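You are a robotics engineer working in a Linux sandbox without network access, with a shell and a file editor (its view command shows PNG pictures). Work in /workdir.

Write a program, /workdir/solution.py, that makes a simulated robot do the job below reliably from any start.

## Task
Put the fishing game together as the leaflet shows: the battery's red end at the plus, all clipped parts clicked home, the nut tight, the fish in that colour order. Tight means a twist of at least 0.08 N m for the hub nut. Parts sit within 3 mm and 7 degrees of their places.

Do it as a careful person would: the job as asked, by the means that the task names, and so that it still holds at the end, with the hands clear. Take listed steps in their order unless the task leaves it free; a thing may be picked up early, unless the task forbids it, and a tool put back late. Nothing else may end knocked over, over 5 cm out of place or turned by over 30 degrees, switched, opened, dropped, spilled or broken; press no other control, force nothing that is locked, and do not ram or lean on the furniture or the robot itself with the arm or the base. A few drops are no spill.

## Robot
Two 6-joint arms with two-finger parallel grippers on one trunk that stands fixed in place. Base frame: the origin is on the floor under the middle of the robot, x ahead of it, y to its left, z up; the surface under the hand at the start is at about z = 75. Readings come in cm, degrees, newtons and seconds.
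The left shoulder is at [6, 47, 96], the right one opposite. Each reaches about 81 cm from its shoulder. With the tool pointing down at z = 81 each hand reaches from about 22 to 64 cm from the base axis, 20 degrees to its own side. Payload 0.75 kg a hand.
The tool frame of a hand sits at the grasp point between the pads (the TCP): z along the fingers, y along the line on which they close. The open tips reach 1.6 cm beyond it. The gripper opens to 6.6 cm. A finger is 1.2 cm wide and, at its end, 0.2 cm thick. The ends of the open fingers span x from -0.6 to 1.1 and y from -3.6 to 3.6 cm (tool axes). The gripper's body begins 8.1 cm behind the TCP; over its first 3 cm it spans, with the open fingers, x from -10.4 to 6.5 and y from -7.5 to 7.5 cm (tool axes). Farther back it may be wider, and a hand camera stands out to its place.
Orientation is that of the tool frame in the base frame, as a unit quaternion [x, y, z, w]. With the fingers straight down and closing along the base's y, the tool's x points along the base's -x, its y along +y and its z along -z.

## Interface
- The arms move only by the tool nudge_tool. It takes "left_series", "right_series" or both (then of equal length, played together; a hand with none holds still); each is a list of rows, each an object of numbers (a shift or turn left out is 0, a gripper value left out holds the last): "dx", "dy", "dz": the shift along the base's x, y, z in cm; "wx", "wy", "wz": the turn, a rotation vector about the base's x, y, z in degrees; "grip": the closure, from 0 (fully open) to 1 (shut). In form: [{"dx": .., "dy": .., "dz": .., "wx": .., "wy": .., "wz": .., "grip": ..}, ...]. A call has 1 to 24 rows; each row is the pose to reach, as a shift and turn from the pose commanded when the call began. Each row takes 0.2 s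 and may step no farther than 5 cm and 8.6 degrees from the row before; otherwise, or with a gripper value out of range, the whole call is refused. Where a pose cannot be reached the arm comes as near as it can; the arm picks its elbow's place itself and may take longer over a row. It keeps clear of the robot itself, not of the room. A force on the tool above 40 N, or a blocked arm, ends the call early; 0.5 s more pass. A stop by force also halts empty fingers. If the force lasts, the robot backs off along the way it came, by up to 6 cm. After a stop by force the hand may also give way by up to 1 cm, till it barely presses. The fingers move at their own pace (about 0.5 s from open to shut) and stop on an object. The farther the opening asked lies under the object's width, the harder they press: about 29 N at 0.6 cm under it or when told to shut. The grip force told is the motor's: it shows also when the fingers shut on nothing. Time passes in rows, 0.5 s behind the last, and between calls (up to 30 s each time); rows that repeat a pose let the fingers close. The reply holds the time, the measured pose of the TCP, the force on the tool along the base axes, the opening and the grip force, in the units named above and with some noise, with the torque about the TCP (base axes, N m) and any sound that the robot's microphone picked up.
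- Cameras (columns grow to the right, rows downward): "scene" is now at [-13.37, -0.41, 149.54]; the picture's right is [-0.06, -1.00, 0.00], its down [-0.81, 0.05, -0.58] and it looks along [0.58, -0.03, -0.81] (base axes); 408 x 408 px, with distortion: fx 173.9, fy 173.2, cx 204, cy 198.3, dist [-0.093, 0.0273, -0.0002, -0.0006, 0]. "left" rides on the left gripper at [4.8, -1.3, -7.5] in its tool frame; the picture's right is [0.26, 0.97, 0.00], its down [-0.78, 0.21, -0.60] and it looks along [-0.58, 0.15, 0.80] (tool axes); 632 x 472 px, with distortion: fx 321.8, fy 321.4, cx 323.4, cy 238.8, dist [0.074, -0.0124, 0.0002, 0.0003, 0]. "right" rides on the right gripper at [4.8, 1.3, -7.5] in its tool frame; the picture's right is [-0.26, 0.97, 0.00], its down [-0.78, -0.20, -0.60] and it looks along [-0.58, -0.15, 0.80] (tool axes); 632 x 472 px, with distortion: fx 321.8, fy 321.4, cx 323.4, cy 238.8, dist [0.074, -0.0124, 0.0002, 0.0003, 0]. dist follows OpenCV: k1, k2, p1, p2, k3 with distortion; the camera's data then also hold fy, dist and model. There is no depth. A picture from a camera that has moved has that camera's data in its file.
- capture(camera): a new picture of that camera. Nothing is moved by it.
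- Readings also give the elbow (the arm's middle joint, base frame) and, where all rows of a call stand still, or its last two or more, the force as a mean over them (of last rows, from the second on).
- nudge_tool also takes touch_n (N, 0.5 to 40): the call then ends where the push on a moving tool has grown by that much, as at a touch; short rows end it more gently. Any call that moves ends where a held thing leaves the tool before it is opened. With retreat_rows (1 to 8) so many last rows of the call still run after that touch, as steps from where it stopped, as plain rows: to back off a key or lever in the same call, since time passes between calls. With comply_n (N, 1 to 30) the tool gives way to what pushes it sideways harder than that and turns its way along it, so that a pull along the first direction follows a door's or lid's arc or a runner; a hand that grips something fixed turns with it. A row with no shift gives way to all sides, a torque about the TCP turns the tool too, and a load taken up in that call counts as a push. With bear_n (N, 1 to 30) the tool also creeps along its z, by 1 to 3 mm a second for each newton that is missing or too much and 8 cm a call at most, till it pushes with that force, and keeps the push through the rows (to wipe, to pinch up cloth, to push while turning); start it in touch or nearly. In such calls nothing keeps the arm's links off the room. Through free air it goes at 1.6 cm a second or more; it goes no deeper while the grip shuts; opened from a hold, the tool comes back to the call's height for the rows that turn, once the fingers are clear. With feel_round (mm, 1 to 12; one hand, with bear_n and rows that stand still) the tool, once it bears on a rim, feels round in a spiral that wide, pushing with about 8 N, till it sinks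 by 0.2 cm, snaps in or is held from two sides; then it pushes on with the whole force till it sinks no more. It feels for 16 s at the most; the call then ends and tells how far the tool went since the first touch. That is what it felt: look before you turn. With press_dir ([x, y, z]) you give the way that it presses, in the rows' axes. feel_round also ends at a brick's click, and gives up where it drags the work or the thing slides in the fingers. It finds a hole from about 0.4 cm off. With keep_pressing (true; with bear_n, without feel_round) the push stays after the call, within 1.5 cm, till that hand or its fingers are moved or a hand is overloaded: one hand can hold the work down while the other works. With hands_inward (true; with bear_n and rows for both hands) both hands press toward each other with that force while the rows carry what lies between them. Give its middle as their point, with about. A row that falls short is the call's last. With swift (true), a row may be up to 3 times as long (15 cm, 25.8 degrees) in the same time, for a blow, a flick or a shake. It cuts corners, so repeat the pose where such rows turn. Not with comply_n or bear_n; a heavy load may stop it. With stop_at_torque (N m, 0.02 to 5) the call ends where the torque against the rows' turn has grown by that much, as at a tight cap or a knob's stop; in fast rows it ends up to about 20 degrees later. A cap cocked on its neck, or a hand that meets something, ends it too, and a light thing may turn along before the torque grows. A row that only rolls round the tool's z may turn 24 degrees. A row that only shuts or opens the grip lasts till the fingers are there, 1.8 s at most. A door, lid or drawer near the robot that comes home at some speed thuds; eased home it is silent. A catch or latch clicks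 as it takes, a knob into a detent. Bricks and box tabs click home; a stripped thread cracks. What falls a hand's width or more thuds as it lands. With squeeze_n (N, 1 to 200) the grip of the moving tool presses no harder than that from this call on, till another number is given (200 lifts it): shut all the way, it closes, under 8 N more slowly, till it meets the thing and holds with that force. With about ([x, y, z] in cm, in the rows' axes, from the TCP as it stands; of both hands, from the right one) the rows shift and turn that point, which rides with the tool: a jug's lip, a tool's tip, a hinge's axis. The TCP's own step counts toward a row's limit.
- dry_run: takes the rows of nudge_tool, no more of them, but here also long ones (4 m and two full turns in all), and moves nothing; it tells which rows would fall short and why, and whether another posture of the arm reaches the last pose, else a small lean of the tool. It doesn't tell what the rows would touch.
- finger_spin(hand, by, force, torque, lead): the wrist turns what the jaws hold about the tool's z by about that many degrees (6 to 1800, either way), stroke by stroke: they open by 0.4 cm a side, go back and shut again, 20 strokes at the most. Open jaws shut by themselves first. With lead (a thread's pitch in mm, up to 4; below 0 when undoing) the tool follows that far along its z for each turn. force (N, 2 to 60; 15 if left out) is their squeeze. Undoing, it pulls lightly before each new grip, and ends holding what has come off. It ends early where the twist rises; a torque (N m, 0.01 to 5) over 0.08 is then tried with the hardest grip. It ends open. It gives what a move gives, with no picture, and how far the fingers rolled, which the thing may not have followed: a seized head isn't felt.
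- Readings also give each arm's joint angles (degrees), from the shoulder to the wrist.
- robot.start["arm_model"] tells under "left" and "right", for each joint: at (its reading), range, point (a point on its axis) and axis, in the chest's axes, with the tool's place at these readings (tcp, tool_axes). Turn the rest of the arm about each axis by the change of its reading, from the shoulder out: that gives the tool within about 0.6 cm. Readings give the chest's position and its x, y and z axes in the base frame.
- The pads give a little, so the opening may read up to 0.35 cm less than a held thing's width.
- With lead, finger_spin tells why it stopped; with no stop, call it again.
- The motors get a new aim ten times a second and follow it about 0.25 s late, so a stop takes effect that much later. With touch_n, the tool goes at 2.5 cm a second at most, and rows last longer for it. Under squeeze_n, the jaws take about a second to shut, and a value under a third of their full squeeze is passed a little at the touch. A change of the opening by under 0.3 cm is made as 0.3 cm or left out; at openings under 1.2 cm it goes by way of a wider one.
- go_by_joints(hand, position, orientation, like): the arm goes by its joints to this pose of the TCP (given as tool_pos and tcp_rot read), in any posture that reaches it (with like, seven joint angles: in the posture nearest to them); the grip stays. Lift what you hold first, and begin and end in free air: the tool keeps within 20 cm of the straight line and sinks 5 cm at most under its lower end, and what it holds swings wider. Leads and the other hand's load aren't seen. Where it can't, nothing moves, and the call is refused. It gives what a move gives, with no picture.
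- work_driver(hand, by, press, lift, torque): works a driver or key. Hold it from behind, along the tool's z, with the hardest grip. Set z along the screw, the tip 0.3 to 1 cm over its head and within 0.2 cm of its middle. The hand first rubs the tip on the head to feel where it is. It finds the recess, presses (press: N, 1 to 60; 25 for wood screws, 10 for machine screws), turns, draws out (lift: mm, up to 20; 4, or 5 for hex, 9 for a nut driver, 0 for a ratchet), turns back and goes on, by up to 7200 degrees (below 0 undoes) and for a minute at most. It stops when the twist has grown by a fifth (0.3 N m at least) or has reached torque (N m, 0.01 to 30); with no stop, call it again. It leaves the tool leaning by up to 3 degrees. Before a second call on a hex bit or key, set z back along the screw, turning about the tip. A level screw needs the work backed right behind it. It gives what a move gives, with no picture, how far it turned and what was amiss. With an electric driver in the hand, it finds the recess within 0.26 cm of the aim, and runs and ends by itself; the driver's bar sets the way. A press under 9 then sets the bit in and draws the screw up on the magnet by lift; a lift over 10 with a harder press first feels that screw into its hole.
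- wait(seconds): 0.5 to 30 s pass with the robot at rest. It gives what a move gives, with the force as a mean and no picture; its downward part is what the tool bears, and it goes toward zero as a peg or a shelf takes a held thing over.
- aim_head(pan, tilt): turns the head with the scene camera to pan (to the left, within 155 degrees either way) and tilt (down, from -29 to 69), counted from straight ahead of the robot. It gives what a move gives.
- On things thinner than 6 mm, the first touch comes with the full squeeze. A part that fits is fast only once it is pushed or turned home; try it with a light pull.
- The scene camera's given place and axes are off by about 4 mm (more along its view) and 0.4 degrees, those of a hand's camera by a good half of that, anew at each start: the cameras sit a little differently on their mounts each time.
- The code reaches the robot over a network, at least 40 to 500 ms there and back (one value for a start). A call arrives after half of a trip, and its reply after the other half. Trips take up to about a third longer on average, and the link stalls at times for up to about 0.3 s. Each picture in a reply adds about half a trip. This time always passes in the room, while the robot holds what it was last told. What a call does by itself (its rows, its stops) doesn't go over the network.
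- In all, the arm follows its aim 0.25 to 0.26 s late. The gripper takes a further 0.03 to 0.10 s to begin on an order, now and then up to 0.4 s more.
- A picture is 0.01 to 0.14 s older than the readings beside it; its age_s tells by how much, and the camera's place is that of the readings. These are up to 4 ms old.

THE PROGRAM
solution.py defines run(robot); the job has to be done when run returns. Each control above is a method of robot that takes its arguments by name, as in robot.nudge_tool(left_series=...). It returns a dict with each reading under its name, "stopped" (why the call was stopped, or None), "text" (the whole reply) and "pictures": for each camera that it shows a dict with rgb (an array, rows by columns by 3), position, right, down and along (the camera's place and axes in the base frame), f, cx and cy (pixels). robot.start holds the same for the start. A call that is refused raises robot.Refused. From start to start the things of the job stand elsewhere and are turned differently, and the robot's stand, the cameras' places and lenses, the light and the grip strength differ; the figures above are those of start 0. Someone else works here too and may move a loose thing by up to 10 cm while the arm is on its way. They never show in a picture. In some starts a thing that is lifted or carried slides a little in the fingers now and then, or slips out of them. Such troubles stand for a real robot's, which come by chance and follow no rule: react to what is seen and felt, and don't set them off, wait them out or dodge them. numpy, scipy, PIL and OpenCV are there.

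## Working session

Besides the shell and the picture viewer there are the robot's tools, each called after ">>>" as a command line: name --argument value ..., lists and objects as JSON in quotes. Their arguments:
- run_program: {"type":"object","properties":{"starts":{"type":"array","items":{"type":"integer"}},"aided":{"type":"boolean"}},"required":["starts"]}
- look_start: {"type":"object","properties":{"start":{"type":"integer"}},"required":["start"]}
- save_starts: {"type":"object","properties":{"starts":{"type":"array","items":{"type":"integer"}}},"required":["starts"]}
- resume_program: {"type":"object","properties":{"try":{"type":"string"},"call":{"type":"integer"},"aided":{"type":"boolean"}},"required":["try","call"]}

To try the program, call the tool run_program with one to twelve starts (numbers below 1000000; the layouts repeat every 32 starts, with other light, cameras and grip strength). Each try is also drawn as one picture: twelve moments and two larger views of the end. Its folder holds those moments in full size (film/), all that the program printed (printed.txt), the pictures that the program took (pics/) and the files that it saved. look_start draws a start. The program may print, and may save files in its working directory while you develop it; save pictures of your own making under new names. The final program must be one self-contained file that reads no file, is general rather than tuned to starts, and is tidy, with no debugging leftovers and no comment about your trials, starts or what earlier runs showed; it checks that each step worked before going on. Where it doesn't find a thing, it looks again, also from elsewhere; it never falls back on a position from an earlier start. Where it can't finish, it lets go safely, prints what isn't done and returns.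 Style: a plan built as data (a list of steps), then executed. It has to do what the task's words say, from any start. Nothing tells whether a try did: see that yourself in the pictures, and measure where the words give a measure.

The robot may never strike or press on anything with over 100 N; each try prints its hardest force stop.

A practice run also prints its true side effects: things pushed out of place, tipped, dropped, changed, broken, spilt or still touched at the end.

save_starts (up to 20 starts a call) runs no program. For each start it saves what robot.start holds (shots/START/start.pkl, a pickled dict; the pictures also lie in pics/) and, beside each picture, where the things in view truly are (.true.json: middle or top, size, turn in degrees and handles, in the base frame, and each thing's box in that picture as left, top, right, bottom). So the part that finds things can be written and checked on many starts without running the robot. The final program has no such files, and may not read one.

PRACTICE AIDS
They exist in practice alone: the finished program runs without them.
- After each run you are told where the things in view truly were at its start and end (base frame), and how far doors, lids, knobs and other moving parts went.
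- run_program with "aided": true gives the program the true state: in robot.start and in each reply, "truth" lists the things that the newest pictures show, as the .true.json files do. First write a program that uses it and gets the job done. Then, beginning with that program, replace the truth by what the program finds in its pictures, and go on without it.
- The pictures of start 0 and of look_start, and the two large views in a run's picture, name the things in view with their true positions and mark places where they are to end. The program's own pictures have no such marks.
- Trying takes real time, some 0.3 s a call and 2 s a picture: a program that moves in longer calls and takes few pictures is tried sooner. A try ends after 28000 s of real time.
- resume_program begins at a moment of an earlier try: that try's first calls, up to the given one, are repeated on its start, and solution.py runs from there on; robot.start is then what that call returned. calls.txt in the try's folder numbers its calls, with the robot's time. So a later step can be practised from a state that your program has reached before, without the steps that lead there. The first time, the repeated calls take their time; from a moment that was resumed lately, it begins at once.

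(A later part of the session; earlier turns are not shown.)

```bash
cd /workdir; cat src/c_vision.py src/d_arm.py
```

```text
# ---------------------------------------------------------------- pictures

# Per paint: log(R/G), log(B/G) and log brightness, then how far each of them strays.
PAINTS = np.array([
    (.25, -.55, 4.6, .12, .25, .7), (-.55, .45, 4.6, .22, .15, .7), (.05, -.9, 5.1, .07, .4, .5),
    (1.1, -.1, 4.3, .3, .2, .7), (.15, -1.5, 4.6, .1, .45, .7), (.05, -.1, 5.1, .06, .12, .5),
    (.75, -.85, 4.7, .2, .3, .6), (-.65, -.75, 4.2, .25, .25, .7), (-.3, -.9, 4.6, .15, .25, .6),
    (-.75, 0, 4.8, .25, .1, .6), (.08, -.22, 5.1, .06, .12, .5), (.05, -.1, 4.5, .12, .15, .8),
    (.05, -.05, 3.4, .15, .2, .5), (.5, 0, 4.2, .35, .2, .7), (0, 0, 3.5, .7, .7, .7)])
Outline = namedtuple('Outline', 'points pixels across paints weights')


def colour_features(rgb):
    logs = np.log(np.asarray(rgb, np.float32) + 8)
    return np.stack([logs[..., 0] - logs[..., 1], logs[..., 2] - logs[..., 1], logs.mean(-1)], -1)


def likeness(features, paint):
    """From 1 for the very colour of a paint down to 0."""
    model = PAINTS[paint].astype(np.float32)
    distance = (((features - model[..., :3]) / model[..., 3:]) ** 2).sum(-1)
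    return 1 / (1 + (distance / 7) ** 3)


@lru_cache(maxsize=3)
def straightening(fx, fy, cx, cy, dist, size):
    matrix = np.array([[fx, 0, cx], [0, fy, cy], [0, 0, 1]])
    return cv2.initUndistortRectifyMap(matrix, np.array(dist), None, matrix, size, cv2.CV_32FC2)[0]


def camera_pose(shot):
    return pose(shot['position'], Rotation.from_matrix(np.c_[shot['right'], shot['down'], shot['along']]).as_matrix())


class View:
    """A picture without distortion, and the pose of its camera."""

    def __init__(self, shot, where):
        self.where = where
        self.focal = np.array([shot['f'], shot.get('fy', shot['f'])])
        self.centre = np.array([shot['cx'], shot['cy']])
        self.size = shot['rgb'].shape[1::-1]
        lookup = straightening(*self.focal, *self.centre, tuple(shot.get('dist', [0] * 5)), self.size)
        self.image = cv2.remap(np.ascontiguousarray(shot['rgb']), lookup, None, cv2.INTER_CUBIC)
        self.open = np.zeros(shot['rgb'].shape[:2], np.uint8)
        self.open[3:-3, 3:-3] = 1
        self.open = cv2.remap(self.open, lookup, None, cv2.INTER_NEAREST)
        self.cast_off = np.zeros(3, np.float32)

    def project(self, points):
        local = (points - self.where[:3, 3]) @ self.where[:3, :3]
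        return local[..., :2] / np.maximum(local[..., 2:], .3) * self.focal + self.centre

    def rays(self, pixels):
        return unit(np.c_[(pixels - self.centre) / self.focal, np.ones(len(pixels))]) @ self.where[:3, :3].T

    def shows(self, pixels):
        column, row = np.clip(pixels + .5, 0, np.subtract(self.size, 1)).astype(int).T
        return (self.open[row, column] > 0).T

    def colours(self, pixels):
        grid = pixels.reshape(len(pixels), -1, 2).astype(np.float32)
        return cv2.remap(self.image, grid, None, cv2.INTER_LINEAR).reshape(*pixels.shape[:-1], 3).astype(np.float32)

    def features(self, rgb):
        return colour_features(rgb) - self.cast_off

    def outline(self, shape, where, others=(), most=260):
        """Where edges of the shape should show, and which paints lie on their two sides."""
        eye = self.where[:3, 3]
        facing = np.einsum('nki,ni->nk', shape.normals, (eye - where[:3, 3]) @ where[:3, :3] - shape.points) > 0
        chosen = np.flatnonzero((facing[:, 0] != facing[:, 1]) | (facing[:, 0] & shape.creased))
        points = carry(where, shape.points[chosen])
        pixels = self.project(points)
        along = self.project(points + shape.tangents[chosen] @ where[:3, :3].T * .01) - pixels
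        keep = np.flatnonzero(self.shows(pixels))
        keep = keep[np.linspace(0, len(keep) - 1, min(len(keep), most)).astype(int)]
        points, pixels, along = points[keep], pixels[keep], along[keep]
        across = unit(along[:, ::-1] * [1, -1])
        probes = np.concatenate([pixels - 1.5 * across, pixels + 1.5 * across, pixels])
        depth, paint, normal = cast([(shape, where), *others], eye, self.rays(probes))
        depth, paint, normal = np.minimum(depth, 1e3).reshape(3, -1), paint.reshape(3, -1), normal.reshape(3, -1, 3)
        distance = norm(points - eye)
        marked = (paint[0] != paint[1]) | ((normal[0] * normal[1]).sum(1) < .8) | (abs(depth[0] - depth[1]) > 1)
        keep = marked & (depth[2] > distance - .06) & (paint[:2].max(0) >= 0)
        weights = np.minimum(norm(along) * distance / self.focal[0] * 100, 1)
        return Outline(points[keep], pixels[keep], across[keep], paint[:2, keep].T, weights[keep])

    def search(self, outline, reach):
        """Offsets of the edges found across each outline point, and how well each one suits its paints."""
        steps = np.arange(-reach - 3, reach + 4)
        line = outline.pixels[:, None] + steps[:, None] * outline.across[:, None]
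        aside = 1.3 * outline.across[:, None, ::-1] * [1, -1]
        rgb = (self.colours(line - aside) + self.colours(line) + self.colours(line + aside)) / 3
        change = norm(rgb[:, 4:-1] - rgb[:, 2:-3]), norm(rgb[:, 3:-2] - rgb[:, 1:-4]), norm(rgb[:, 5:] - rgb[:, 3:-2])
        middle, before, after = change
        offsets = steps[3:-2] + (after - before) / np.maximum(2 * (2 * middle - before - after), 1e-3)
        contrast = (middle / (4 + .07 * rgb[:, 3:-2].mean(-1))) ** 2
        features = self.features(rgb)
        sides = features[:, 1:-4], features[:, 5:]
        first, second = outline.paints[:, :1], outline.paints[:, 1:]
        suits = 1
        for side, paint, other in ((sides[0], first, second), (sides[1], second, first)):
            own, foreign = likeness(side, paint), likeness(side, other)
            suits = suits * np.where(paint < 0, 1 - .7 * foreign, .03 + .97 * own)
        peak = (middle > before) & (middle >= after) & self.shows(line[:, 3:-2])
        return offsets, peak * suits * contrast / (2 + contrast)

    def slopes(self, outline, about):
        """Pixels that each edge moves per shift and turn (about a point) of the shape."""
        local = (outline.points - self.where[:3, 3]) @ self.where[:3, :3]
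        flat = outline.across * self.focal / local[:, 2:]
        pull = np.c_[flat, -(flat * local[:, :2]).sum(1) / local[:, 2]] @ self.where[:3, :3].T
        return np.c_[pull, np.cross(outline.points - about, pull)]


Fit = namedtuple('Fit', 'where score firmness')


def fit_pose(shape, start, views, leeway, reaches=(10, 5, 3), others=(), most=260):
    """Draw the shape's edges onto those in the views. leeway: how far it may stray, as a 6 x 6 covariance."""
    where, stiffness = start, np.linalg.inv(leeway)
    for reach in reaches:
        seen = [(view, outline) for view in views for outline in [view.outline(shape, where, others, most)]
                if len(outline.points)]
        if not seen:
            return Fit(where, 0., np.zeros((6, 6)))
        slopes = np.concatenate([view.slopes(outline, where[:3, 3]) for view, outline in seen])
        weights = np.concatenate([outline.weights for _, outline in seen])
        offsets, evidence = map(np.concatenate, zip(*[view.search(outline, reach) for view, outline in seen]))
        home = np.r_[start[:3, 3] - where[:3, 3], turn_vector(start[:3, :3] @ where[:3, :3].T)]
        step = np.zeros(6)
        for blur in np.geomspace(reach / 2, max(reach / 6, .8), 5):
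            pull = evidence * np.exp(-.5 * ((offsets - (slopes @ step)[:, None]) / blur) ** 2)
            total = pull.sum(1) + 1e-9
            weighted = slopes.T * (weights * total / (total + .1) / blur ** 2 / 4)
            firmness = weighted @ slopes
            step = np.linalg.solve(firmness + stiffness, weighted @ ((pull * offsets).sum(1) / total) + stiffness @ home)
        where = shifted(spun(where, step[3:]), step[:3])
    return Fit(where, float(pull.max(1) @ weights / (weights.sum() + 5)), firmness)


def leeway(shift, angle):
    return np.diag(np.r_[np.broadcast_to(shift, 3), np.broadcast_to(angle, 3) * DEG] ** 2)


# ---------------------------------------------------------------- room to move in

class Terrain:
    """The height of everything on the table, widened by several margins."""
    CELL, CORNER, SIZE = .1, np.array([-28., -62.]), (700, 1240)
    MARGINS = .1, .4, 1.3

    def __init__(self, bodies, ground=None):
        self.heights = np.zeros(self.SIZE, np.float32) if ground is None else ground.heights.copy()
        for shape, where in bodies:
            for solid in shape.solids:
                self.add(solid, where)
        self.widened = {}

    def add(self, solid, where):
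        corners = (carry(where, solid.corners)[:, :2] - self.CORNER) / self.CELL
        low = np.clip(np.floor(corners.min(0)), 0, self.SIZE).astype(int)
        high = np.clip(np.ceil(corners.max(0)) + 1, 0, self.SIZE).astype(int)
        xs, ys = (np.arange(low[k], high[k]) * self.CELL + self.CORNER[k] - where[k, 3] for k in (0, 1))
        top, bottom = np.full((len(xs), len(ys)), 99.), np.full((len(xs), len(ys)), -99.)
        for (a, b, c), d in zip(solid.planes[:, :3] @ where[:3, :3].T, solid.planes[:, 3]):
            level = (.03 - d - a * xs[:, None] - b * ys) / (c if abs(c) > 1e-4 else 1e-4)
            top, bottom = (np.minimum(top, level), bottom) if c > -1e-4 else (top, np.maximum(bottom, level))
        patch = self.heights[low[0]:high[0], low[1]:high[1]]
        np.maximum(patch, np.where(top >= bottom, top + where[2, 3] - .03, 0), out=patch)

    def height(self, points, level=None):
        if level is not None and level not in self.widened:
            across = 2 * round(self.MARGINS[level] / self.CELL) + 1
            self.widened[level] = cv2.dilate(self.heights, cv2.getStructuringElement(cv2.MORPH_ELLIPSE, (across,) * 2))
        cells = np.clip((points[..., :2] - self.CORNER) / self.CELL + .5, 0, np.subtract(self.SIZE, 1)).astype(int)
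        return (self.heights if level is None else self.widened[level])[cells[..., 0], cells[..., 1]]

    def headroom(self, poses, points, level):
        points = carry(poses, points)
        return (points[..., 2] - self.height(points, level)).min(-1)

    def hand_room(self, poses, opening, extra=0):
        """How far the hand is above what lies under it; extra widens the margins."""
        parts = zip(hand_points(round(opening, 1)), (0, .3, 1))
        return np.min([self.headroom(poses, points, min(level + extra, 2)) - spare
                       for level, (points, spare) in enumerate(parts)], 0)


# ---------------------------------------------------------------- the arms

UPPER_ARM, FOREARM, HAND = np.array([5.955, 0, 30]), 30., 20.
LONGEST = norm(UPPER_ARM) + FOREARM
JOINT_RANGE = np.array([(-170, 170), (-95, 67), (26, 170), (-160, 160), (12, 119), (-169, 169)]) * DEG
CAMERA_MOUNTS = {1: twisted(np.array([4.77, -1.27, -7.5, -.544, -.419, 1.264])),
                 -1: twisted(np.array([4.77, 1.27, -7.52, -.449, -.583, 1.76]))}
# How far the joints' zeros, the shoulder and the camera's mount may be off at first.
ERROR_SPREAD = np.r_[np.array([1, 1, 1, 3, 3, 3]) * DEG, 2, 2, 1, np.array([.6, .6, 3]) * DEG,
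                     .2, .2, .5, np.array([.2, .2, .2]) * DEG]


def about(axis, angles):
    out = np.zeros(np.shape(angles) + (3, 3))
    a, b = (axis + 1) % 3, (axis + 2) % 3
    out[..., axis, axis] = 1
    out[..., a, a] = out[..., b, b] = np.cos(angles)
    out[..., b, a] = np.sin(angles)
    out[..., a, b] = -out[..., b, a]
    return out


def forward(q):
    """The tool's pose, seen from the shoulder."""
    q = np.moveaxis(q, -1, 0)
    upper = about(2, q[0]) @ about(1, q[1])
    fore = upper @ about(1, q[2] - np.pi / 2)
    hand = fore @ about(0, q[3]) @ about(1, q[4]) @ about(0, q[5])
    return pose(upper @ UPPER_ARM + fore[..., 0] * FOREARM + hand[..., 0] * HAND, hand @ about(1, np.pi / 2))


def backward(tool):
    """Joint angles for tool poses seen from the shoulder; the elbow is straight where they are out of reach."""
    wrist = tool[..., :3, 3] - HAND * tool[..., :3, 2]
    a, b, c = norm(UPPER_ARM), FOREARM, np.minimum(norm(wrist), LONGEST - 1e-6)
    rise = np.arctan2(wrist[..., 2], norm(wrist[..., :2])) + np.arccos(np.clip((a * a + c * c - b * b) / (2 * a * c), -1, 1))
    crook = np.arctan2(UPPER_ARM[0], UPPER_ARM[2])
    q0, q1 = np.arctan2(wrist[..., 1], wrist[..., 0]), np.pi / 2 - rise - crook
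    q2 = np.pi - np.arccos(np.clip((a * a + b * b - c * c) / (2 * a * b), -1, 1)) + crook
    w = about(1, np.pi / 2 - q1 - q2) @ about(2, -q0) @ tool[..., :3, :3] @ about(1, -np.pi / 2)
    return np.stack([q0, q1, q2, np.arctan2(w[..., 1, 0], -w[..., 2, 0]), np.arccos(np.clip(w[..., 0, 0], -1, 1)),
                     np.arctan2(w[..., 0, 1], w[..., 0, 2])], -1)


def in_range(q):
    return ((q > JOINT_RANGE[:, 0]) & (q < JOINT_RANGE[:, 1])).all(-1)


def lag(q, direction):
    """How far the soft joints stay behind their command: by weight, and by friction against their direction."""
    slope = q[..., 1] + q[..., 2] - np.pi / 2
    elbow = (UPPER_ARM[0] * np.cos(q[..., 1]) + UPPER_ARM[2] * np.sin(q[..., 1])) / 30
    fore = np.cos(slope)
    hand = (fore * np.cos(q[..., 4]) - np.sin(slope) * np.cos(q[..., 3]) * np.sin(q[..., 4])) / 3
    shoulder, nothing = 3 * elbow + 2 * fore + hand, np.zeros_like(fore)
    roll = -fore * np.sin(q[..., 3]) * np.sin(q[..., 4]) / 3
    bend = (fore * np.cos(q[..., 3]) * np.cos(q[..., 4]) - np.sin(slope) * np.sin(q[..., 4])) / 3
    weight = np.stack([nothing, .47 + .232 * shoulder, .28 * (2 * fore + hand), 2 * roll, 1.35 * bend, nothing], -1)
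    friction = np.array([.28, .06, .36, .09, .05, .33]) + shoulder[..., None] * np.array([0, .155, 0, 0, 0, 0])
    return (friction * direction - weight) * DEG


def tool_rotation(yaw, lean=0., sway=0.):
    """Fingers down with the camera toward the robot, then leaning away from the camera, sideways, and turned."""
    return about(2, yaw) @ about(1, -lean) @ about(0, sway) @ np.diag([-1., 1, -1])


class Arm:
    """One arm: where its hand truly is in the work frame, and how to get it somewhere."""

    def __init__(self, robot, name, stand):
        self.robot, self.name = robot, name
        self.side = 1 if name == 'left' else -1
        self.shoulder = np.array([6, 47 * self.side, 96.])
        self.stand = stand @ pose(self.shoulder)
        self.set_errors(np.zeros(18))
        self.sightings, self.biases = [], [np.zeros(3)]
        self.read(robot.start)
        self.direction = np.zeros(6)
        self.aim = self.angles + lag(self.angles, self.direction)

    def set_errors(self, errors):
        self.errors = errors
        self.frame = self.stand @ twisted(errors[6:12])
        self.mount = CAMERA_MOUNTS[self.side] @ twisted(errors[12:])

    def read(self, reply):
        self.reply = reply
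        self.told = pose(reply[self.name + '_tool_pos'] - self.shoulder,
                         Rotation.from_quat(reply[self.name + '_tcp_rot']).as_matrix())
        self.angles = backward(shifted(self.told, -np.median(self.biases[-15:], 0)))
        self.opening = reply[self.name + '_width']

    def tool_at(self, angles):
        return self.frame @ forward(angles + self.errors[:6])

    def angles_for(self, tool):
        return backward(inverse(self.frame) @ tool) - self.errors[:6]

    @property
    def tool(self):
        return self.tool_at(self.angles)

    def call(self, control, **arguments):
        try:
            self.read(getattr(self.robot, control)(**arguments))
        except self.robot.Refused as refusal:
            raise Trouble(f'{control} was refused: {refusal}') from None
        return self.reply

    def follow(self, path, opening=None, **options):
        """Send the joints along a path of rows, each commanded ahead by the joints' lag."""
        directions, last = [], self.angles
        for angles in path:
            moving = abs(angles - last) > .03 * DEG
            self.direction = np.where(moving, np.sign(angles - last), self.direction)
            last = np.where(moving, angles, last)
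            directions.append(self.direction)
        return self.send(path + lag(path, np.array(directions)), opening, **options)

    def send(self, aims, opening=None, **options):
        """Command these joint angles row by row; False if the arm was stopped."""
        for first in range(0, len(aims), 24):
            origin, rows = forward(self.aim), []
            for aim in forward(aims[first:first + 24]):
                step = np.r_[aim[:3, 3] - origin[:3, 3], turn_vector(aim[:3, :3] @ origin[:3, :3].T) / DEG]
                rows.append(dict(zip(('dx', 'dy', 'dz', 'wx', 'wy', 'wz'), step.tolist())))
                if opening is not None:
                    rows[-1]['grip'] = float(np.clip(1 - opening / WIDEST, 0, 1))
            self.call('nudge_tool', **{self.name + '_series': rows}, **options)
            self.aim = aims[first + len(rows) - 1]
            if self.reply['stopped']:
                self.rebase()
                return False
        return True

    def nudge(self, shifts, opening=None, **options):
        """Shift the command as it stands, row by row."""
        aims = [shifted(forward(self.aim), shift @ self.frame[:3, :3]) for shift in shifts]
        return self.send(backward(np.array(aims)), opening, **options)

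    def shift(self, by, step=.5, **options):
        count = int(norm(by) / step) + 1
        return self.nudge(np.outer(np.arange(1, count + 1) / count, by), **options)

    def miss(self, goal, point):
        """From a point that rides with the tool to where it would be with the tool at the goal."""
        return (carry(goal, point[None]) - carry(self.tool, point[None]))[0]

    def line_up(self, goal, point, within):
        """Correct the command in short downward strokes, which ease the joints' friction, till the point is there."""
        for _ in range(7):
            miss = self.miss(goal, point)
            print('   line_up', miss.round(2), file=LOG)
            if norm(miss[:2]) < within and abs(miss[2]) < .2:
                break
            self.nudge(miss + np.outer([.6, .3, 0], Z))

    def line(self, goal, step):
        """Rows straight to a tool pose."""
        start = self.tool
        shift, twist = goal[:3, 3] - start[:3, 3], turn_vector(goal[:3, :3] @ start[:3, :3].T)
        count = int(max(norm(shift) / step, norm(twist) / (5 * DEG)) + .99) or 1
        return self.angles_for(np.array([shifted(spun(start, twist * k / count), shift * k / count)
                                         for k in range(1, count + 1)]))

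    def glide(self, goal, step=1., opening=None, **options):
        return self.follow(self.line(goal, step), opening, **options)

    def grip(self, opening, **options):
        self.nudge([0 * Z], opening, **options)

    def rebase(self):
        """With nothing in touch, the joints tell where the command stands."""
        self.aim = self.angles + lag(self.angles, self.direction)

    def paced(self, corners, stride=3.5):
        """Rows along a line through these joint angles, easing in and out."""
        corners = np.array(corners)
        shares = np.linspace(0, len(corners) - 1, 20 * len(corners))

        def along(at):
            return np.stack([np.interp(at, np.arange(len(corners)), column) for column in corners.T], -1)

        tools = forward(along(shares))
        turns = Rotation.from_matrix(tools[1:, :3, :3] @ tools[:-1, :3, :3].transpose(0, 2, 1)).magnitude()
        effort = np.maximum(norm(np.diff(tools[:, :3, 3], axis=0)) / stride, turns / (6.3 * DEG))
        effort = np.r_[0, np.cumsum(effort + 1e-9)]
        count = int(effort[-1] + 2.5)
        speeds = np.minimum(np.minimum(np.arange(1, count + 1) / 1.5, np.arange(count, 0, -1) / 2.5), 1)
        return along(np.interp(np.cumsum(speeds) / speeds.sum() * effort[-1], effort, shares))

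    def raised(self, angles, height):
        """The same hand higher up, drawn in as far as the reach demands."""
        tool = shifted(forward(angles), Z * height)
        wrist = tool[:3, 3] - HAND * tool[:3, 2]
        excess = norm(wrist[:2]) - np.sqrt(max((LONGEST - 1) ** 2 - wrist[2] ** 2, 1))
        return backward(shifted(tool, -max(excess, 0) * unit(wrist * [1, 1, 0]))) if height else angles

    def travel(self, goal, terrain, load=None, opening=None):
        """Go to these joint angles over everything in the way; load: points of a held thing in the tool frame."""
        def clear(angles):
            tools = self.tool_at(angles)
            room = np.minimum(*(terrain.hand_room(tools, width, 2) for width in (self.opening, opening or self.opening)))
            return (room if load is None else np.minimum(room, terrain.headroom(tools, load, 2))).min() > 1.2

        lifts = [next((h for h in range(12) if clear(self.raised(end, h))), 12) for end in (self.angles, goal)]
        for extra in (0, 1.5, 3, 5, 8, 12, 18):
            tops = [self.raised(end, lift + extra) for end, lift in zip((self.angles, goal), lifts)]
            if clear(np.linspace(*tops, 40)):
                break
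        path = self.paced([self.angles, *tops, goal])
        if not self.follow(path, opening):
            raise Trouble(f'the {self.name} arm was stopped on its way: {self.reply["stopped"]}')

    def picture(self):
        shot = self.robot.capture(camera=self.name)['pictures'][self.name]
        told = shifted(camera_pose(shot), -self.shoulder) @ inverse(CAMERA_MOUNTS[self.side])
        if angle_between(told[:3, 2], self.told[:3, 2]) < .15 * DEG:
            self.biases.append(self.told[:3, 3] - told[:3, 3])
        view = View(shot, None)
        view.arm, view.angles = self, backward(told)
        self.place(view)
        view.where, placed = self.mount, view.where
        for side, span in itertools.product((1, -1), zip(FINGER[:-1, 0], FINGER[1:, 0])):
            corners = [(x, side * y, z) for z in span for x, y in itertools.product(*finger_section(z, self.opening))]
            outline = cv2.convexHull(view.project(np.array(corners)).clip(-4000, 4000).astype(np.int32))
            cv2.fillConvexPoly(view.open, outline, 0)
        view.open, view.where = cv2.erode(view.open, np.ones((7, 7), np.uint8)), placed
        return view

    def place(self, view):
        view.where = self.tool_at(view.angles) @ self.mount

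    def sight(self, view, fit):
        """Take in where a picture showed the base, and work out the arm's errors anew."""
        information = fit.firmness @ np.linalg.inv(np.eye(6) + leeway(.02, .03) @ fit.firmness)
        values, vectors = np.linalg.eigh(information)
        self.sightings.append((view.angles, view.where, fit.where, (vectors * np.sqrt(values.clip(0))).T))
        angles, assumed, seen, roots = map(np.array, zip(*self.sightings))

        def misfits(errors):
            self.set_errors(errors)
            expected = assumed @ inverse(self.tool_at(angles) @ self.mount)
            gaps = np.c_[expected[:, :3, 3] - seen[:, :3, 3],
                         turn_vector(expected[:, :3, :3] @ seen[:, :3, :3].transpose(0, 2, 1))]
            return np.r_[(roots @ gaps[..., None]).ravel(), errors / ERROR_SPREAD]

        for loss in ('linear', 'cauchy')[len(angles) > 6:][:1]:
            result = least_squares(misfits, self.errors, x_scale=ERROR_SPREAD, loss=loss, f_scale=3, max_nfev=8)
        self.set_errors(result.x)
        self.place(view)
        return result

    def viewpoint(self, target, yaw, lean, distance, terrain, sway=0):
        """Joint angles for looking at the target, as nearly as can be from the side asked for."""
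        offsets = np.array(list(itertools.product(range(-90, 91, 15), range(-30, 51, 8), (1, .85, 1.15, 1.35, 1.6))))
        tools = pose(rotation=tool_rotation(yaw + offsets[:, 0] * DEG, lean + offsets[:, 1] * DEG, sway))
        cameras = tools @ self.mount
        sight = unit(cameras[:, :3, :3] @ [0, -.3, 1])
        tools = shifted(tools, target - cameras[:, :3, 3] - distance * offsets[:, 2:] * sight)
        angles = self.angles_for(tools)
        cost = (offsets[:, 0] / 30) ** 2 + (offsets[:, 1] / 15) ** 2 + (np.log(offsets[:, 2]) / .2) ** 2
        for k in np.argsort(cost):
            if in_range(angles[k]) and terrain.hand_room(tools[k], WIDEST, 2) > 1.5:
                return angles[k]
        return None

    def bearing(self, point):
        """The direction in which the arm reaches toward a point."""
        offset = point - self.frame[:3, 3]
        return np.arctan2(offset[1], offset[0])
```

```bash
cd /workdir; cat src/e_parts.py src/f_bench.py src/g_job.py
```

```text
# ---------------------------------------------------------------- the parts, and how they can be held

Grips = namedtuple('Grips', 'tools widths costs')


def grips(*families):
    """Tool poses in a part's frame. A family: points between the pads (best first), closing line, width, leans."""
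    found = []
    for points, closing, width, leans in families:
        for (rank, point), lean, sign in itertools.product(enumerate(points), leans, (1, -1)):
            approach = turn(closing * lean * DEG) @ -Z
            rotation = np.c_[np.cross(sign * closing, approach), sign * closing, approach]
            found.append((pose(point - rotation @ PAD, rotation), width, .4 * rank))
    return Grips(*map(np.array, zip(*found)))


class Kind:
    """A sort of part. rests: the tilts (about its y) at which it can be set down; round: alike all round its z."""

    def __init__(self, name, shape, grips, rests, round=True):
        self.name, self.shape, self.grips, self.round = name, shape, grips, round
        self.turns = pose(rotation=about(2, np.arange(24 if round else 1) * 15 * DEG))
        self.rests = [self.resting(about(1, tilt * DEG)) for tilt in rests]
        self.points = shape.points[::len(shape.points) // 150 + 1]

    def resting(self, rotation):
        return pose(-Z * (self.shape.corners @ rotation[2]).min(), rotation)

    def levelled(self, where):
        """The same pose of a round part, with its y axis level."""
        axis = where[:3, 2]
        if not self.round or abs(axis[2]) > .995:
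            return where
        level = unit(np.cross(Z, axis))
        return pose(where[:3, 3], np.c_[np.cross(level, axis), level, axis])


ANY_LEAN, HALF_LEANS, SIDE_LEANS = range(-180, 180, 10), range(0, 181, 10), range(40, 141, 10)
KINDS = {kind.name: kind for kind in [
    Kind('battery', BATTERY, grips(([0 * Z], Y, 1.4, SIDE_LEANS)), [90]),
    Kind('motor', MOTOR, grips(([(0, .5, -.3), (0, .9, -.1)], X, 2.2, ANY_LEAN),
                               ([(0, 0, -.55), (0, 0, -.3)], Y, 4, ANY_LEAN)), [0, 90, -90], round=False),
    Kind('cog', COG, grips(([-.2 * Z, -.05 * Z, .1 * Z, -.4 * Z], Y, 2.4, HALF_LEANS)), [0, 90]),
    Kind('housing', HOUSING, grips(([.1 * Z, .5 * Z], X, 5.9, range(-50, 51, 10))), [0], round=False),
    Kind('turntable', TURNTABLE, grips(*[([.8 * Z], heading(a * DEG), 3.2, range(0, 51, 10)) for a in range(0, 360, 15)]),
         [0], round=False),
    Kind('nut', NUT, grips(([.2 * Z, .4 * Z], Y, 2.6, HALF_LEANS)), [0, 90]),
    *[Kind(f'{name} fish', fish_shape(paint), grips(([.6 * Z, 1.1 * Z], Y, 2.6, HALF_LEANS)), [0, 90])
      for name, paint in (('red', RED), ('yellow', YELLOW), ('white', WHITE))],
    Kind('rod', ROD, grips(([-5.35 * Z], Y, 1.2, SIDE_LEANS)), [90]),
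]}


class Part:
    def __init__(self, kind, where):
        self.kind, self.where, self.placed = kind, where, False

    @property
    def body(self):
        return self.kind.shape, self.where


# ---------------------------------------------------------------- choosing arm, grip and way

Leg = namedtuple('Leg', 'arm tool width stop')
REGRIP_COST, TIP_ROOM = 4, .12


def opened(width, gap):
    return min(width + 2 * gap, WIDEST)


def way_out(tool):
    """Upward, as nearly as the pads allow."""
    return unit(Z - tool[:3, 1] * tool[2, 1])


def strain(arm, tools):
    """How awkward these tool poses are for the arm; infinite where it can't take them and rise from them."""
    low, high = arm.angles_for(tools), arm.angles_for(shifted(tools, 4 * Z))
    slack = np.minimum(low - JOINT_RANGE[:, 0], JOINT_RANGE[:, 1] - low)
    cost = (np.clip(1 - slack / (np.array([20, 10, 14, 70, 20, 40]) * DEG), 0, None) ** 2).sum(-1) * 2
    return np.where(in_range(low) & in_range(high), cost, np.inf)


def holds(arms, kind, grips, where, terrain, gap):
    """For each arm and grip: the cost of holding a part at this pose, and the tool pose that costs least."""
    tools = kind.levelled(where) @ kind.turns[:, None] @ grips.tools
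    tilt, sway = angle_between(tools[..., :3, 2], -Z), abs(tools[..., 2, 1])
    costs = np.full((len(arms), *tilt.shape), np.inf)
    chosen = (tilt < 75 * DEG) & (sway < .7)
    for cost, arm in zip(costs, arms):
        cost[chosen] = strain(arm, tools[chosen])
    costs += (tilt / (30 * DEG)) ** 2 + (sway / .4) ** 2 + grips.costs
    for width in np.unique(grips.widths):
        chosen = np.isfinite(costs).any(0) & (grips.widths == width)
        room = terrain.hand_room(tools[chosen], opened(width, gap))
        wider = terrain.hand_room(tools[chosen], opened(width, gap), 1)
        costs[:, chosen] += np.where(room < TIP_ROOM, np.inf, (wider < TIP_ROOM) * 1.5)
    best = costs.argmin(1)
    return costs.min(1).ravel(), tools[best, np.arange(best.shape[1])].reshape(-1, 4, 4)


def free_spots(kind, terrain, count=10):
    """Level places on the board and the base with room for a part, spread far apart."""
    spots = np.stack(np.meshgrid(np.arange(-13, 12.), np.arange(-33, 34.), [0]), -1).reshape(-1, 3)
    spots[:, 2] = terrain.height(spots)
    around = ring_points([(0, r) for r in np.arange(.3, kind.shape.radius + .6, .4)], sides=36)
    level = (abs(terrain.height(spots[:, None] + around) - spots[:, 2:]) < .08).all(1)
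    spots = spots[level & (abs(spots[:, 2:] - [BOARD_TOP, BASE_TOP]).min(1) < .08)]
    chosen = list(spots[np.argsort(norm(spots - [-5.5, -3, BASE_TOP]))[:1]])
    while chosen and len(chosen) < count:
        apart = norm(spots[:, None] - chosen).min(1)
        if apart.max() < 3:
            break
        chosen.append(spots[np.argmax(np.minimum(apart, 7) - .01 * norm(spots - chosen[0]))])
    return chosen


def stopovers(kind, terrain):
    for spot, rest in itertools.product(free_spots(kind, terrain), kind.rests):
        for yaw in range(0, 360, 360 if kind.round and rest[2, 2] > .99 else 30):
            yield pose(spot, about(2, yaw * DEG)) @ rest


def choose_leg(arms, part, goal, terrain):
    """How to take the part next, and where to set it down if it can't go to its goal in one grip."""
    kind = part.kind
    taking, tools = holds(arms, kind, kind.grips, part.where, terrain, .4)
    direct = onward = 1.5 * holds(arms, kind, kind.grips, goal, terrain, .25)[0]
    if (taking + direct).min() > taking.min() + direct.min() + REGRIP_COST or np.isinf(taking + direct).all():
        stops = list(stopovers(kind, terrain))
        halting = np.array([holds(arms, kind, kind.grips, stop, terrain, .4)[0] for stop in stops] + [direct + np.inf])
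        for _ in range(3):
            by_stop = halting + (halting + onward).min(1)[:, None] + REGRIP_COST
            onward = np.minimum(direct, by_stop.min(0))
    best = (taking + onward).argmin()
    if np.isinf(taking[best] + onward[best]):
        raise Trouble(f'no grip gets the {kind.name} to its place')
    arm, grip = divmod(best, len(kind.grips.widths))
    stop = stops[by_stop[:, best].argmin()] if onward[best] < direct[best] else None
    print('leg', kind.name, arms[arm].name, 'cost', round(taking[best], 1), round(onward[best], 1), 'tilt', round(angle_between(tools[best][:3, 2], -Z) / DEG), None if stop is None else (stop[:3, 3].round(1), stop[:3, 2].round(1)), file=LOG)
    return Leg(arms[arm], tools[best], kind.grips.widths[grip], stop)


# ---------------------------------------------------------------- the bench

PARKED = np.array([0, -25, 95, 0, 100, 0]) * DEG
# Looks: x and y of the target, turn from the arm's bearing, lean, sway, distance. The left arm mirrors the first set.
BASE_LOOKS = [(0, -3, -40, 0, 0, 30), (0, -6, 15, -15, 0, 26), (-2, -4, 70, 0, 15, 23), (-4, -4, 125, -20, 0, 22),
              (0, -4, 30, 25, -15, 22), (2, 0, -20, 30, 15, 25), (-4, -3, -75, 15, -15, 21),
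              (-6, -2, -125, -15, 0, 22), (-10, -4, -40, -35, 0, 22)]
SIDE_LOOKS = {'right': [(-8, -20, -30, -30, 0, 26), (-6, -36, -20, -25, 0, 28), (2, -30, 60, 5, 0, 27),
                        (14, -27, 20, -10, 0, 27), (9, -33, -50, -10, 0, 28)],
              'left': [(-12, 14, -10, -25, 0, 24), (-6, 26, 30, -30, 0, 28), (-4, 35, -50, 0, 0, 27),
                       (-5, 37, 20, -15, 0, 28)]}


def find_base(shot):
    """The robot's pose in the work frame, roughly, from a picture of the head's camera."""
    view = View(shot, camera_pose(shot))
    xs, ys = np.arange(10, 90, .5), np.arange(-45, 45, .5)
    plane = np.stack(np.meshgrid(xs, ys, [75 + BASE_TOP], indexing='ij'), -1)[:, :, 0]
    features = view.features(view.colours(view.project(plane)))
    blue, label = likeness(features, BLUE), likeness(features, LABEL)
    patch = np.stack(np.meshgrid(*[np.arange(-20, 20.1, .5)] * 2, [0], indexing='ij'), -1)[:, :, 0]
    best = (.45, None)
    for yaw in np.arange(-30, 31, 3) * DEG:
        local = patch @ turn(Z * yaw)
        inside, near = ((abs(local[..., :2]) < half).all(-1) for half in ([10.4, 13.5], [14, 17]))
        sticker = (abs(local[..., :2] - [-5.5, -9]) < [1.5, 3.5]).all(-1)
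        score = (cv2.filter2D(blue, -1, inside / inside.sum() - (near & ~inside) / (near & ~inside).sum())
                 + cv2.filter2D(label, -1, .2 * sticker / sticker.sum()))
        row, column = np.unravel_index(score.argmax(), score.shape)
        if score.max() > best[0]:
            best = score.max(), inverse(pose((xs[row], ys[column], 75), turn(Z * yaw)))
    return best[1]


class Bench:
    """The two arms, and what they know of the things on the table."""

    def __init__(self, robot):
        self.robot = robot
        stand = find_base(robot.start['pictures']['scene'])
        self.arms = [Arm(robot, name, stand) for name in ('right', 'left')]
        self.fixed = [(BOARD, np.eye(4)), (BASE, np.eye(4)), (FITTINGS, np.eye(4))]
        self.ground = Terrain(self.fixed + [(CLUTTER, np.eye(4)), (PLATFORM, stand)])
        self.views = []

    def other(self, arm):
        return self.arms[arm is self.arms[0]]

    def park(self, arm, terrain):
        if abs(arm.angles - PARKED).max() > 3 * DEG:
            arm.travel(PARKED, terrain)

    def check_base(self, view):
        """Tune the arm's errors on the base, as far as the picture shows it."""
        count = len(view.arm.sightings)
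        spread, reaches = ((leeway(4, 5), (60, 30, 15, 8, 4, 3)) if count < 3 else
                           (leeway(1.5, 2), (30, 15, 8, 4, 3)) if count < 7 else (leeway(.5, .8), (8, 4, 3)))
        fit = fit_pose(BASE, np.eye(4), [view], spread, reaches, self.fixed[::2], 500)
        print(view.arm.name, count, round(fit.score, 2), twist_of(fit.where).round(3), file=LOG)
        if fit.score > .2:
            view.arm.sight(view, fit)

    def survey(self):
        terrain = Terrain([(Shape([box((-18, 28), (-55, 50), (0, 6), WOOD)], 20), np.eye(4))], self.ground)
        for arm in self.arms:
            self.park(self.other(arm), terrain)
            mirror = np.array([1, 0, -1, 1, -1, 1] if arm.name == 'left' else [1] * 6)
            for x, y, yaw, lean, sway, distance in [*BASE_LOOKS * mirror, *SIDE_LOOKS[arm.name]]:
                target = np.array([x, y, 2])
                angles = arm.viewpoint(target, arm.bearing(target) + yaw * DEG, lean * DEG, distance, terrain, sway * DEG)
                if angles is not None:
                    arm.travel(angles, terrain)
                    self.views.append(arm.picture())
                    self.check_base(self.views[-1])
        self.park(arm, terrain)
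        for view in self.views:
            view.arm.place(view)


# ---------------------------------------------------------------- taking and carrying

class Job(Bench):
    def terrain(self, without=None):
        return Terrain([part.body for part in self.parts if part is not without], self.ground)

    def around(self, part):
        """What may hide the part or lie behind it."""
        return self.fixed + [other.body for other in self.parts
                             if other is not part and norm(other.where[:3, 3] - part.where[:3, 3]) < 14]

    def refit(self, part, views, shift=.4, reaches=(14, 7, 4, 3)):
        """Fit a part at rest anew: it may have slid or turned, but hardly risen or tilted."""
        spread = leeway([shift, shift, .04], [1, 1, .1 if part.kind.round and abs(part.where[2, 2]) > .99 else 6])
        fit = fit_pose(part.kind.shape, part.where, views, spread, reaches, self.around(part))
        print('  refit', part.kind.name, round(fit.score, 2), (fit.where - part.where)[:3, 3].round(2), fit.where[:3, 3].round(2), file=LOG)
        SHOTS.append(('refit', views[-1], [(part.kind.shape, fit.where)]))
        return fit

    def take(self, part, leg):
        """Grip the part and lift it. Returns its pose in the tool frame."""
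        arm, out = leg.arm, way_out(leg.tool)
        self.park(self.other(arm), self.terrain())
        arm.travel(arm.angles_for(shifted(leg.tool, 4 * out)), self.terrain(), opening=opened(leg.width, .4))
        where = self.refit(part, [arm.picture()]).where
        tool, part.where = where @ inverse(part.where) @ leg.tool, where
        arm.rebase()
        arm.glide(shifted(tool, 1.5 * out))
        arm.line_up(shifted(tool, 1.5 * out), PAD, .13)
        arm.shift(-1.5 * out + Z * (arm.miss(shifted(tool, 1.5 * out), PAD)[2]))
        print('  at part', arm.miss(tool, PAD).round(2), file=LOG)
        arm.grip(0)
        print('  width', arm.opening, file=LOG)
        held = inverse(arm.tool) @ part.where
        held[1, 3] -= (held @ inverse(part.where) @ tool @ np.r_[PAD, 1])[1]
        arm.glide(shifted(arm.tool, 2.5 * out))
        return held

    def in_hand(self, arm, part, held, view):
        """The part's pose in the tool frame, as the picture shows it."""
        tool = arm.tool_at(view.angles)
        axes = np.kron(np.eye(2), tool[:3, :3])
        spread = axes @ leeway([.2, .06, .15], [2, 6, 2]) @ axes.T
        part.where = tool @ held
        fit = fit_pose(part.kind.shape, part.where, [view], spread, (16, 8, 4, 3), self.around(part))
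        print('  in hand', round(fit.score, 2), twist_of(inverse(tool) @ fit.where @ inverse(held)).round(2), file=LOG)
        SHOTS.append(('in hand', view, [(part.kind.shape, fit.where)]))
        part.where = fit.where
        return inverse(tool) @ fit.where

    def tool_for(self, arm, part, held, width, goal, terrain):
        cost, tool = holds([arm], part.kind, Grips(inverse(held)[None], np.array([width]), 0), goal, terrain, .25)
        print('  tool for', cost.round(1), file=LOG)
        return tool[0]

    def bring(self, part, leg, held, goal, height):
        """Carry the part to this height over its goal. Returns the tool pose that puts it there."""
        arm, terrain = leg.arm, self.terrain(part)
        tool = self.tool_for(arm, part, held, leg.width, goal, terrain)
        arm.travel(arm.angles_for(shifted(tool, (height + 1.5) * Z)), terrain, carry(held, part.kind.points))
        held = self.in_hand(arm, part, held, arm.picture())
        where = tool @ held
        twist = swing(where[:3, 2], goal[:3, 2]) if part.kind.round else turn_vector(goal[:3, :3] @ where[:3, :3].T)
        tool = pose(goal[:3, 3], turn(twist) @ where[:3, :3]) @ inverse(held)
        arm.rebase()
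        arm.glide(shifted(tool, height * Z), .5)
        arm.line_up(shifted(tool, height * Z), held[:3, 3], .06)
        return tool, held

    def let_go(self, arm, width):
        arm.grip(opened(width, .3))
        arm.rebase()
        arm.glide(shifted(arm.tool, 4 * way_out(arm.tool)))
```

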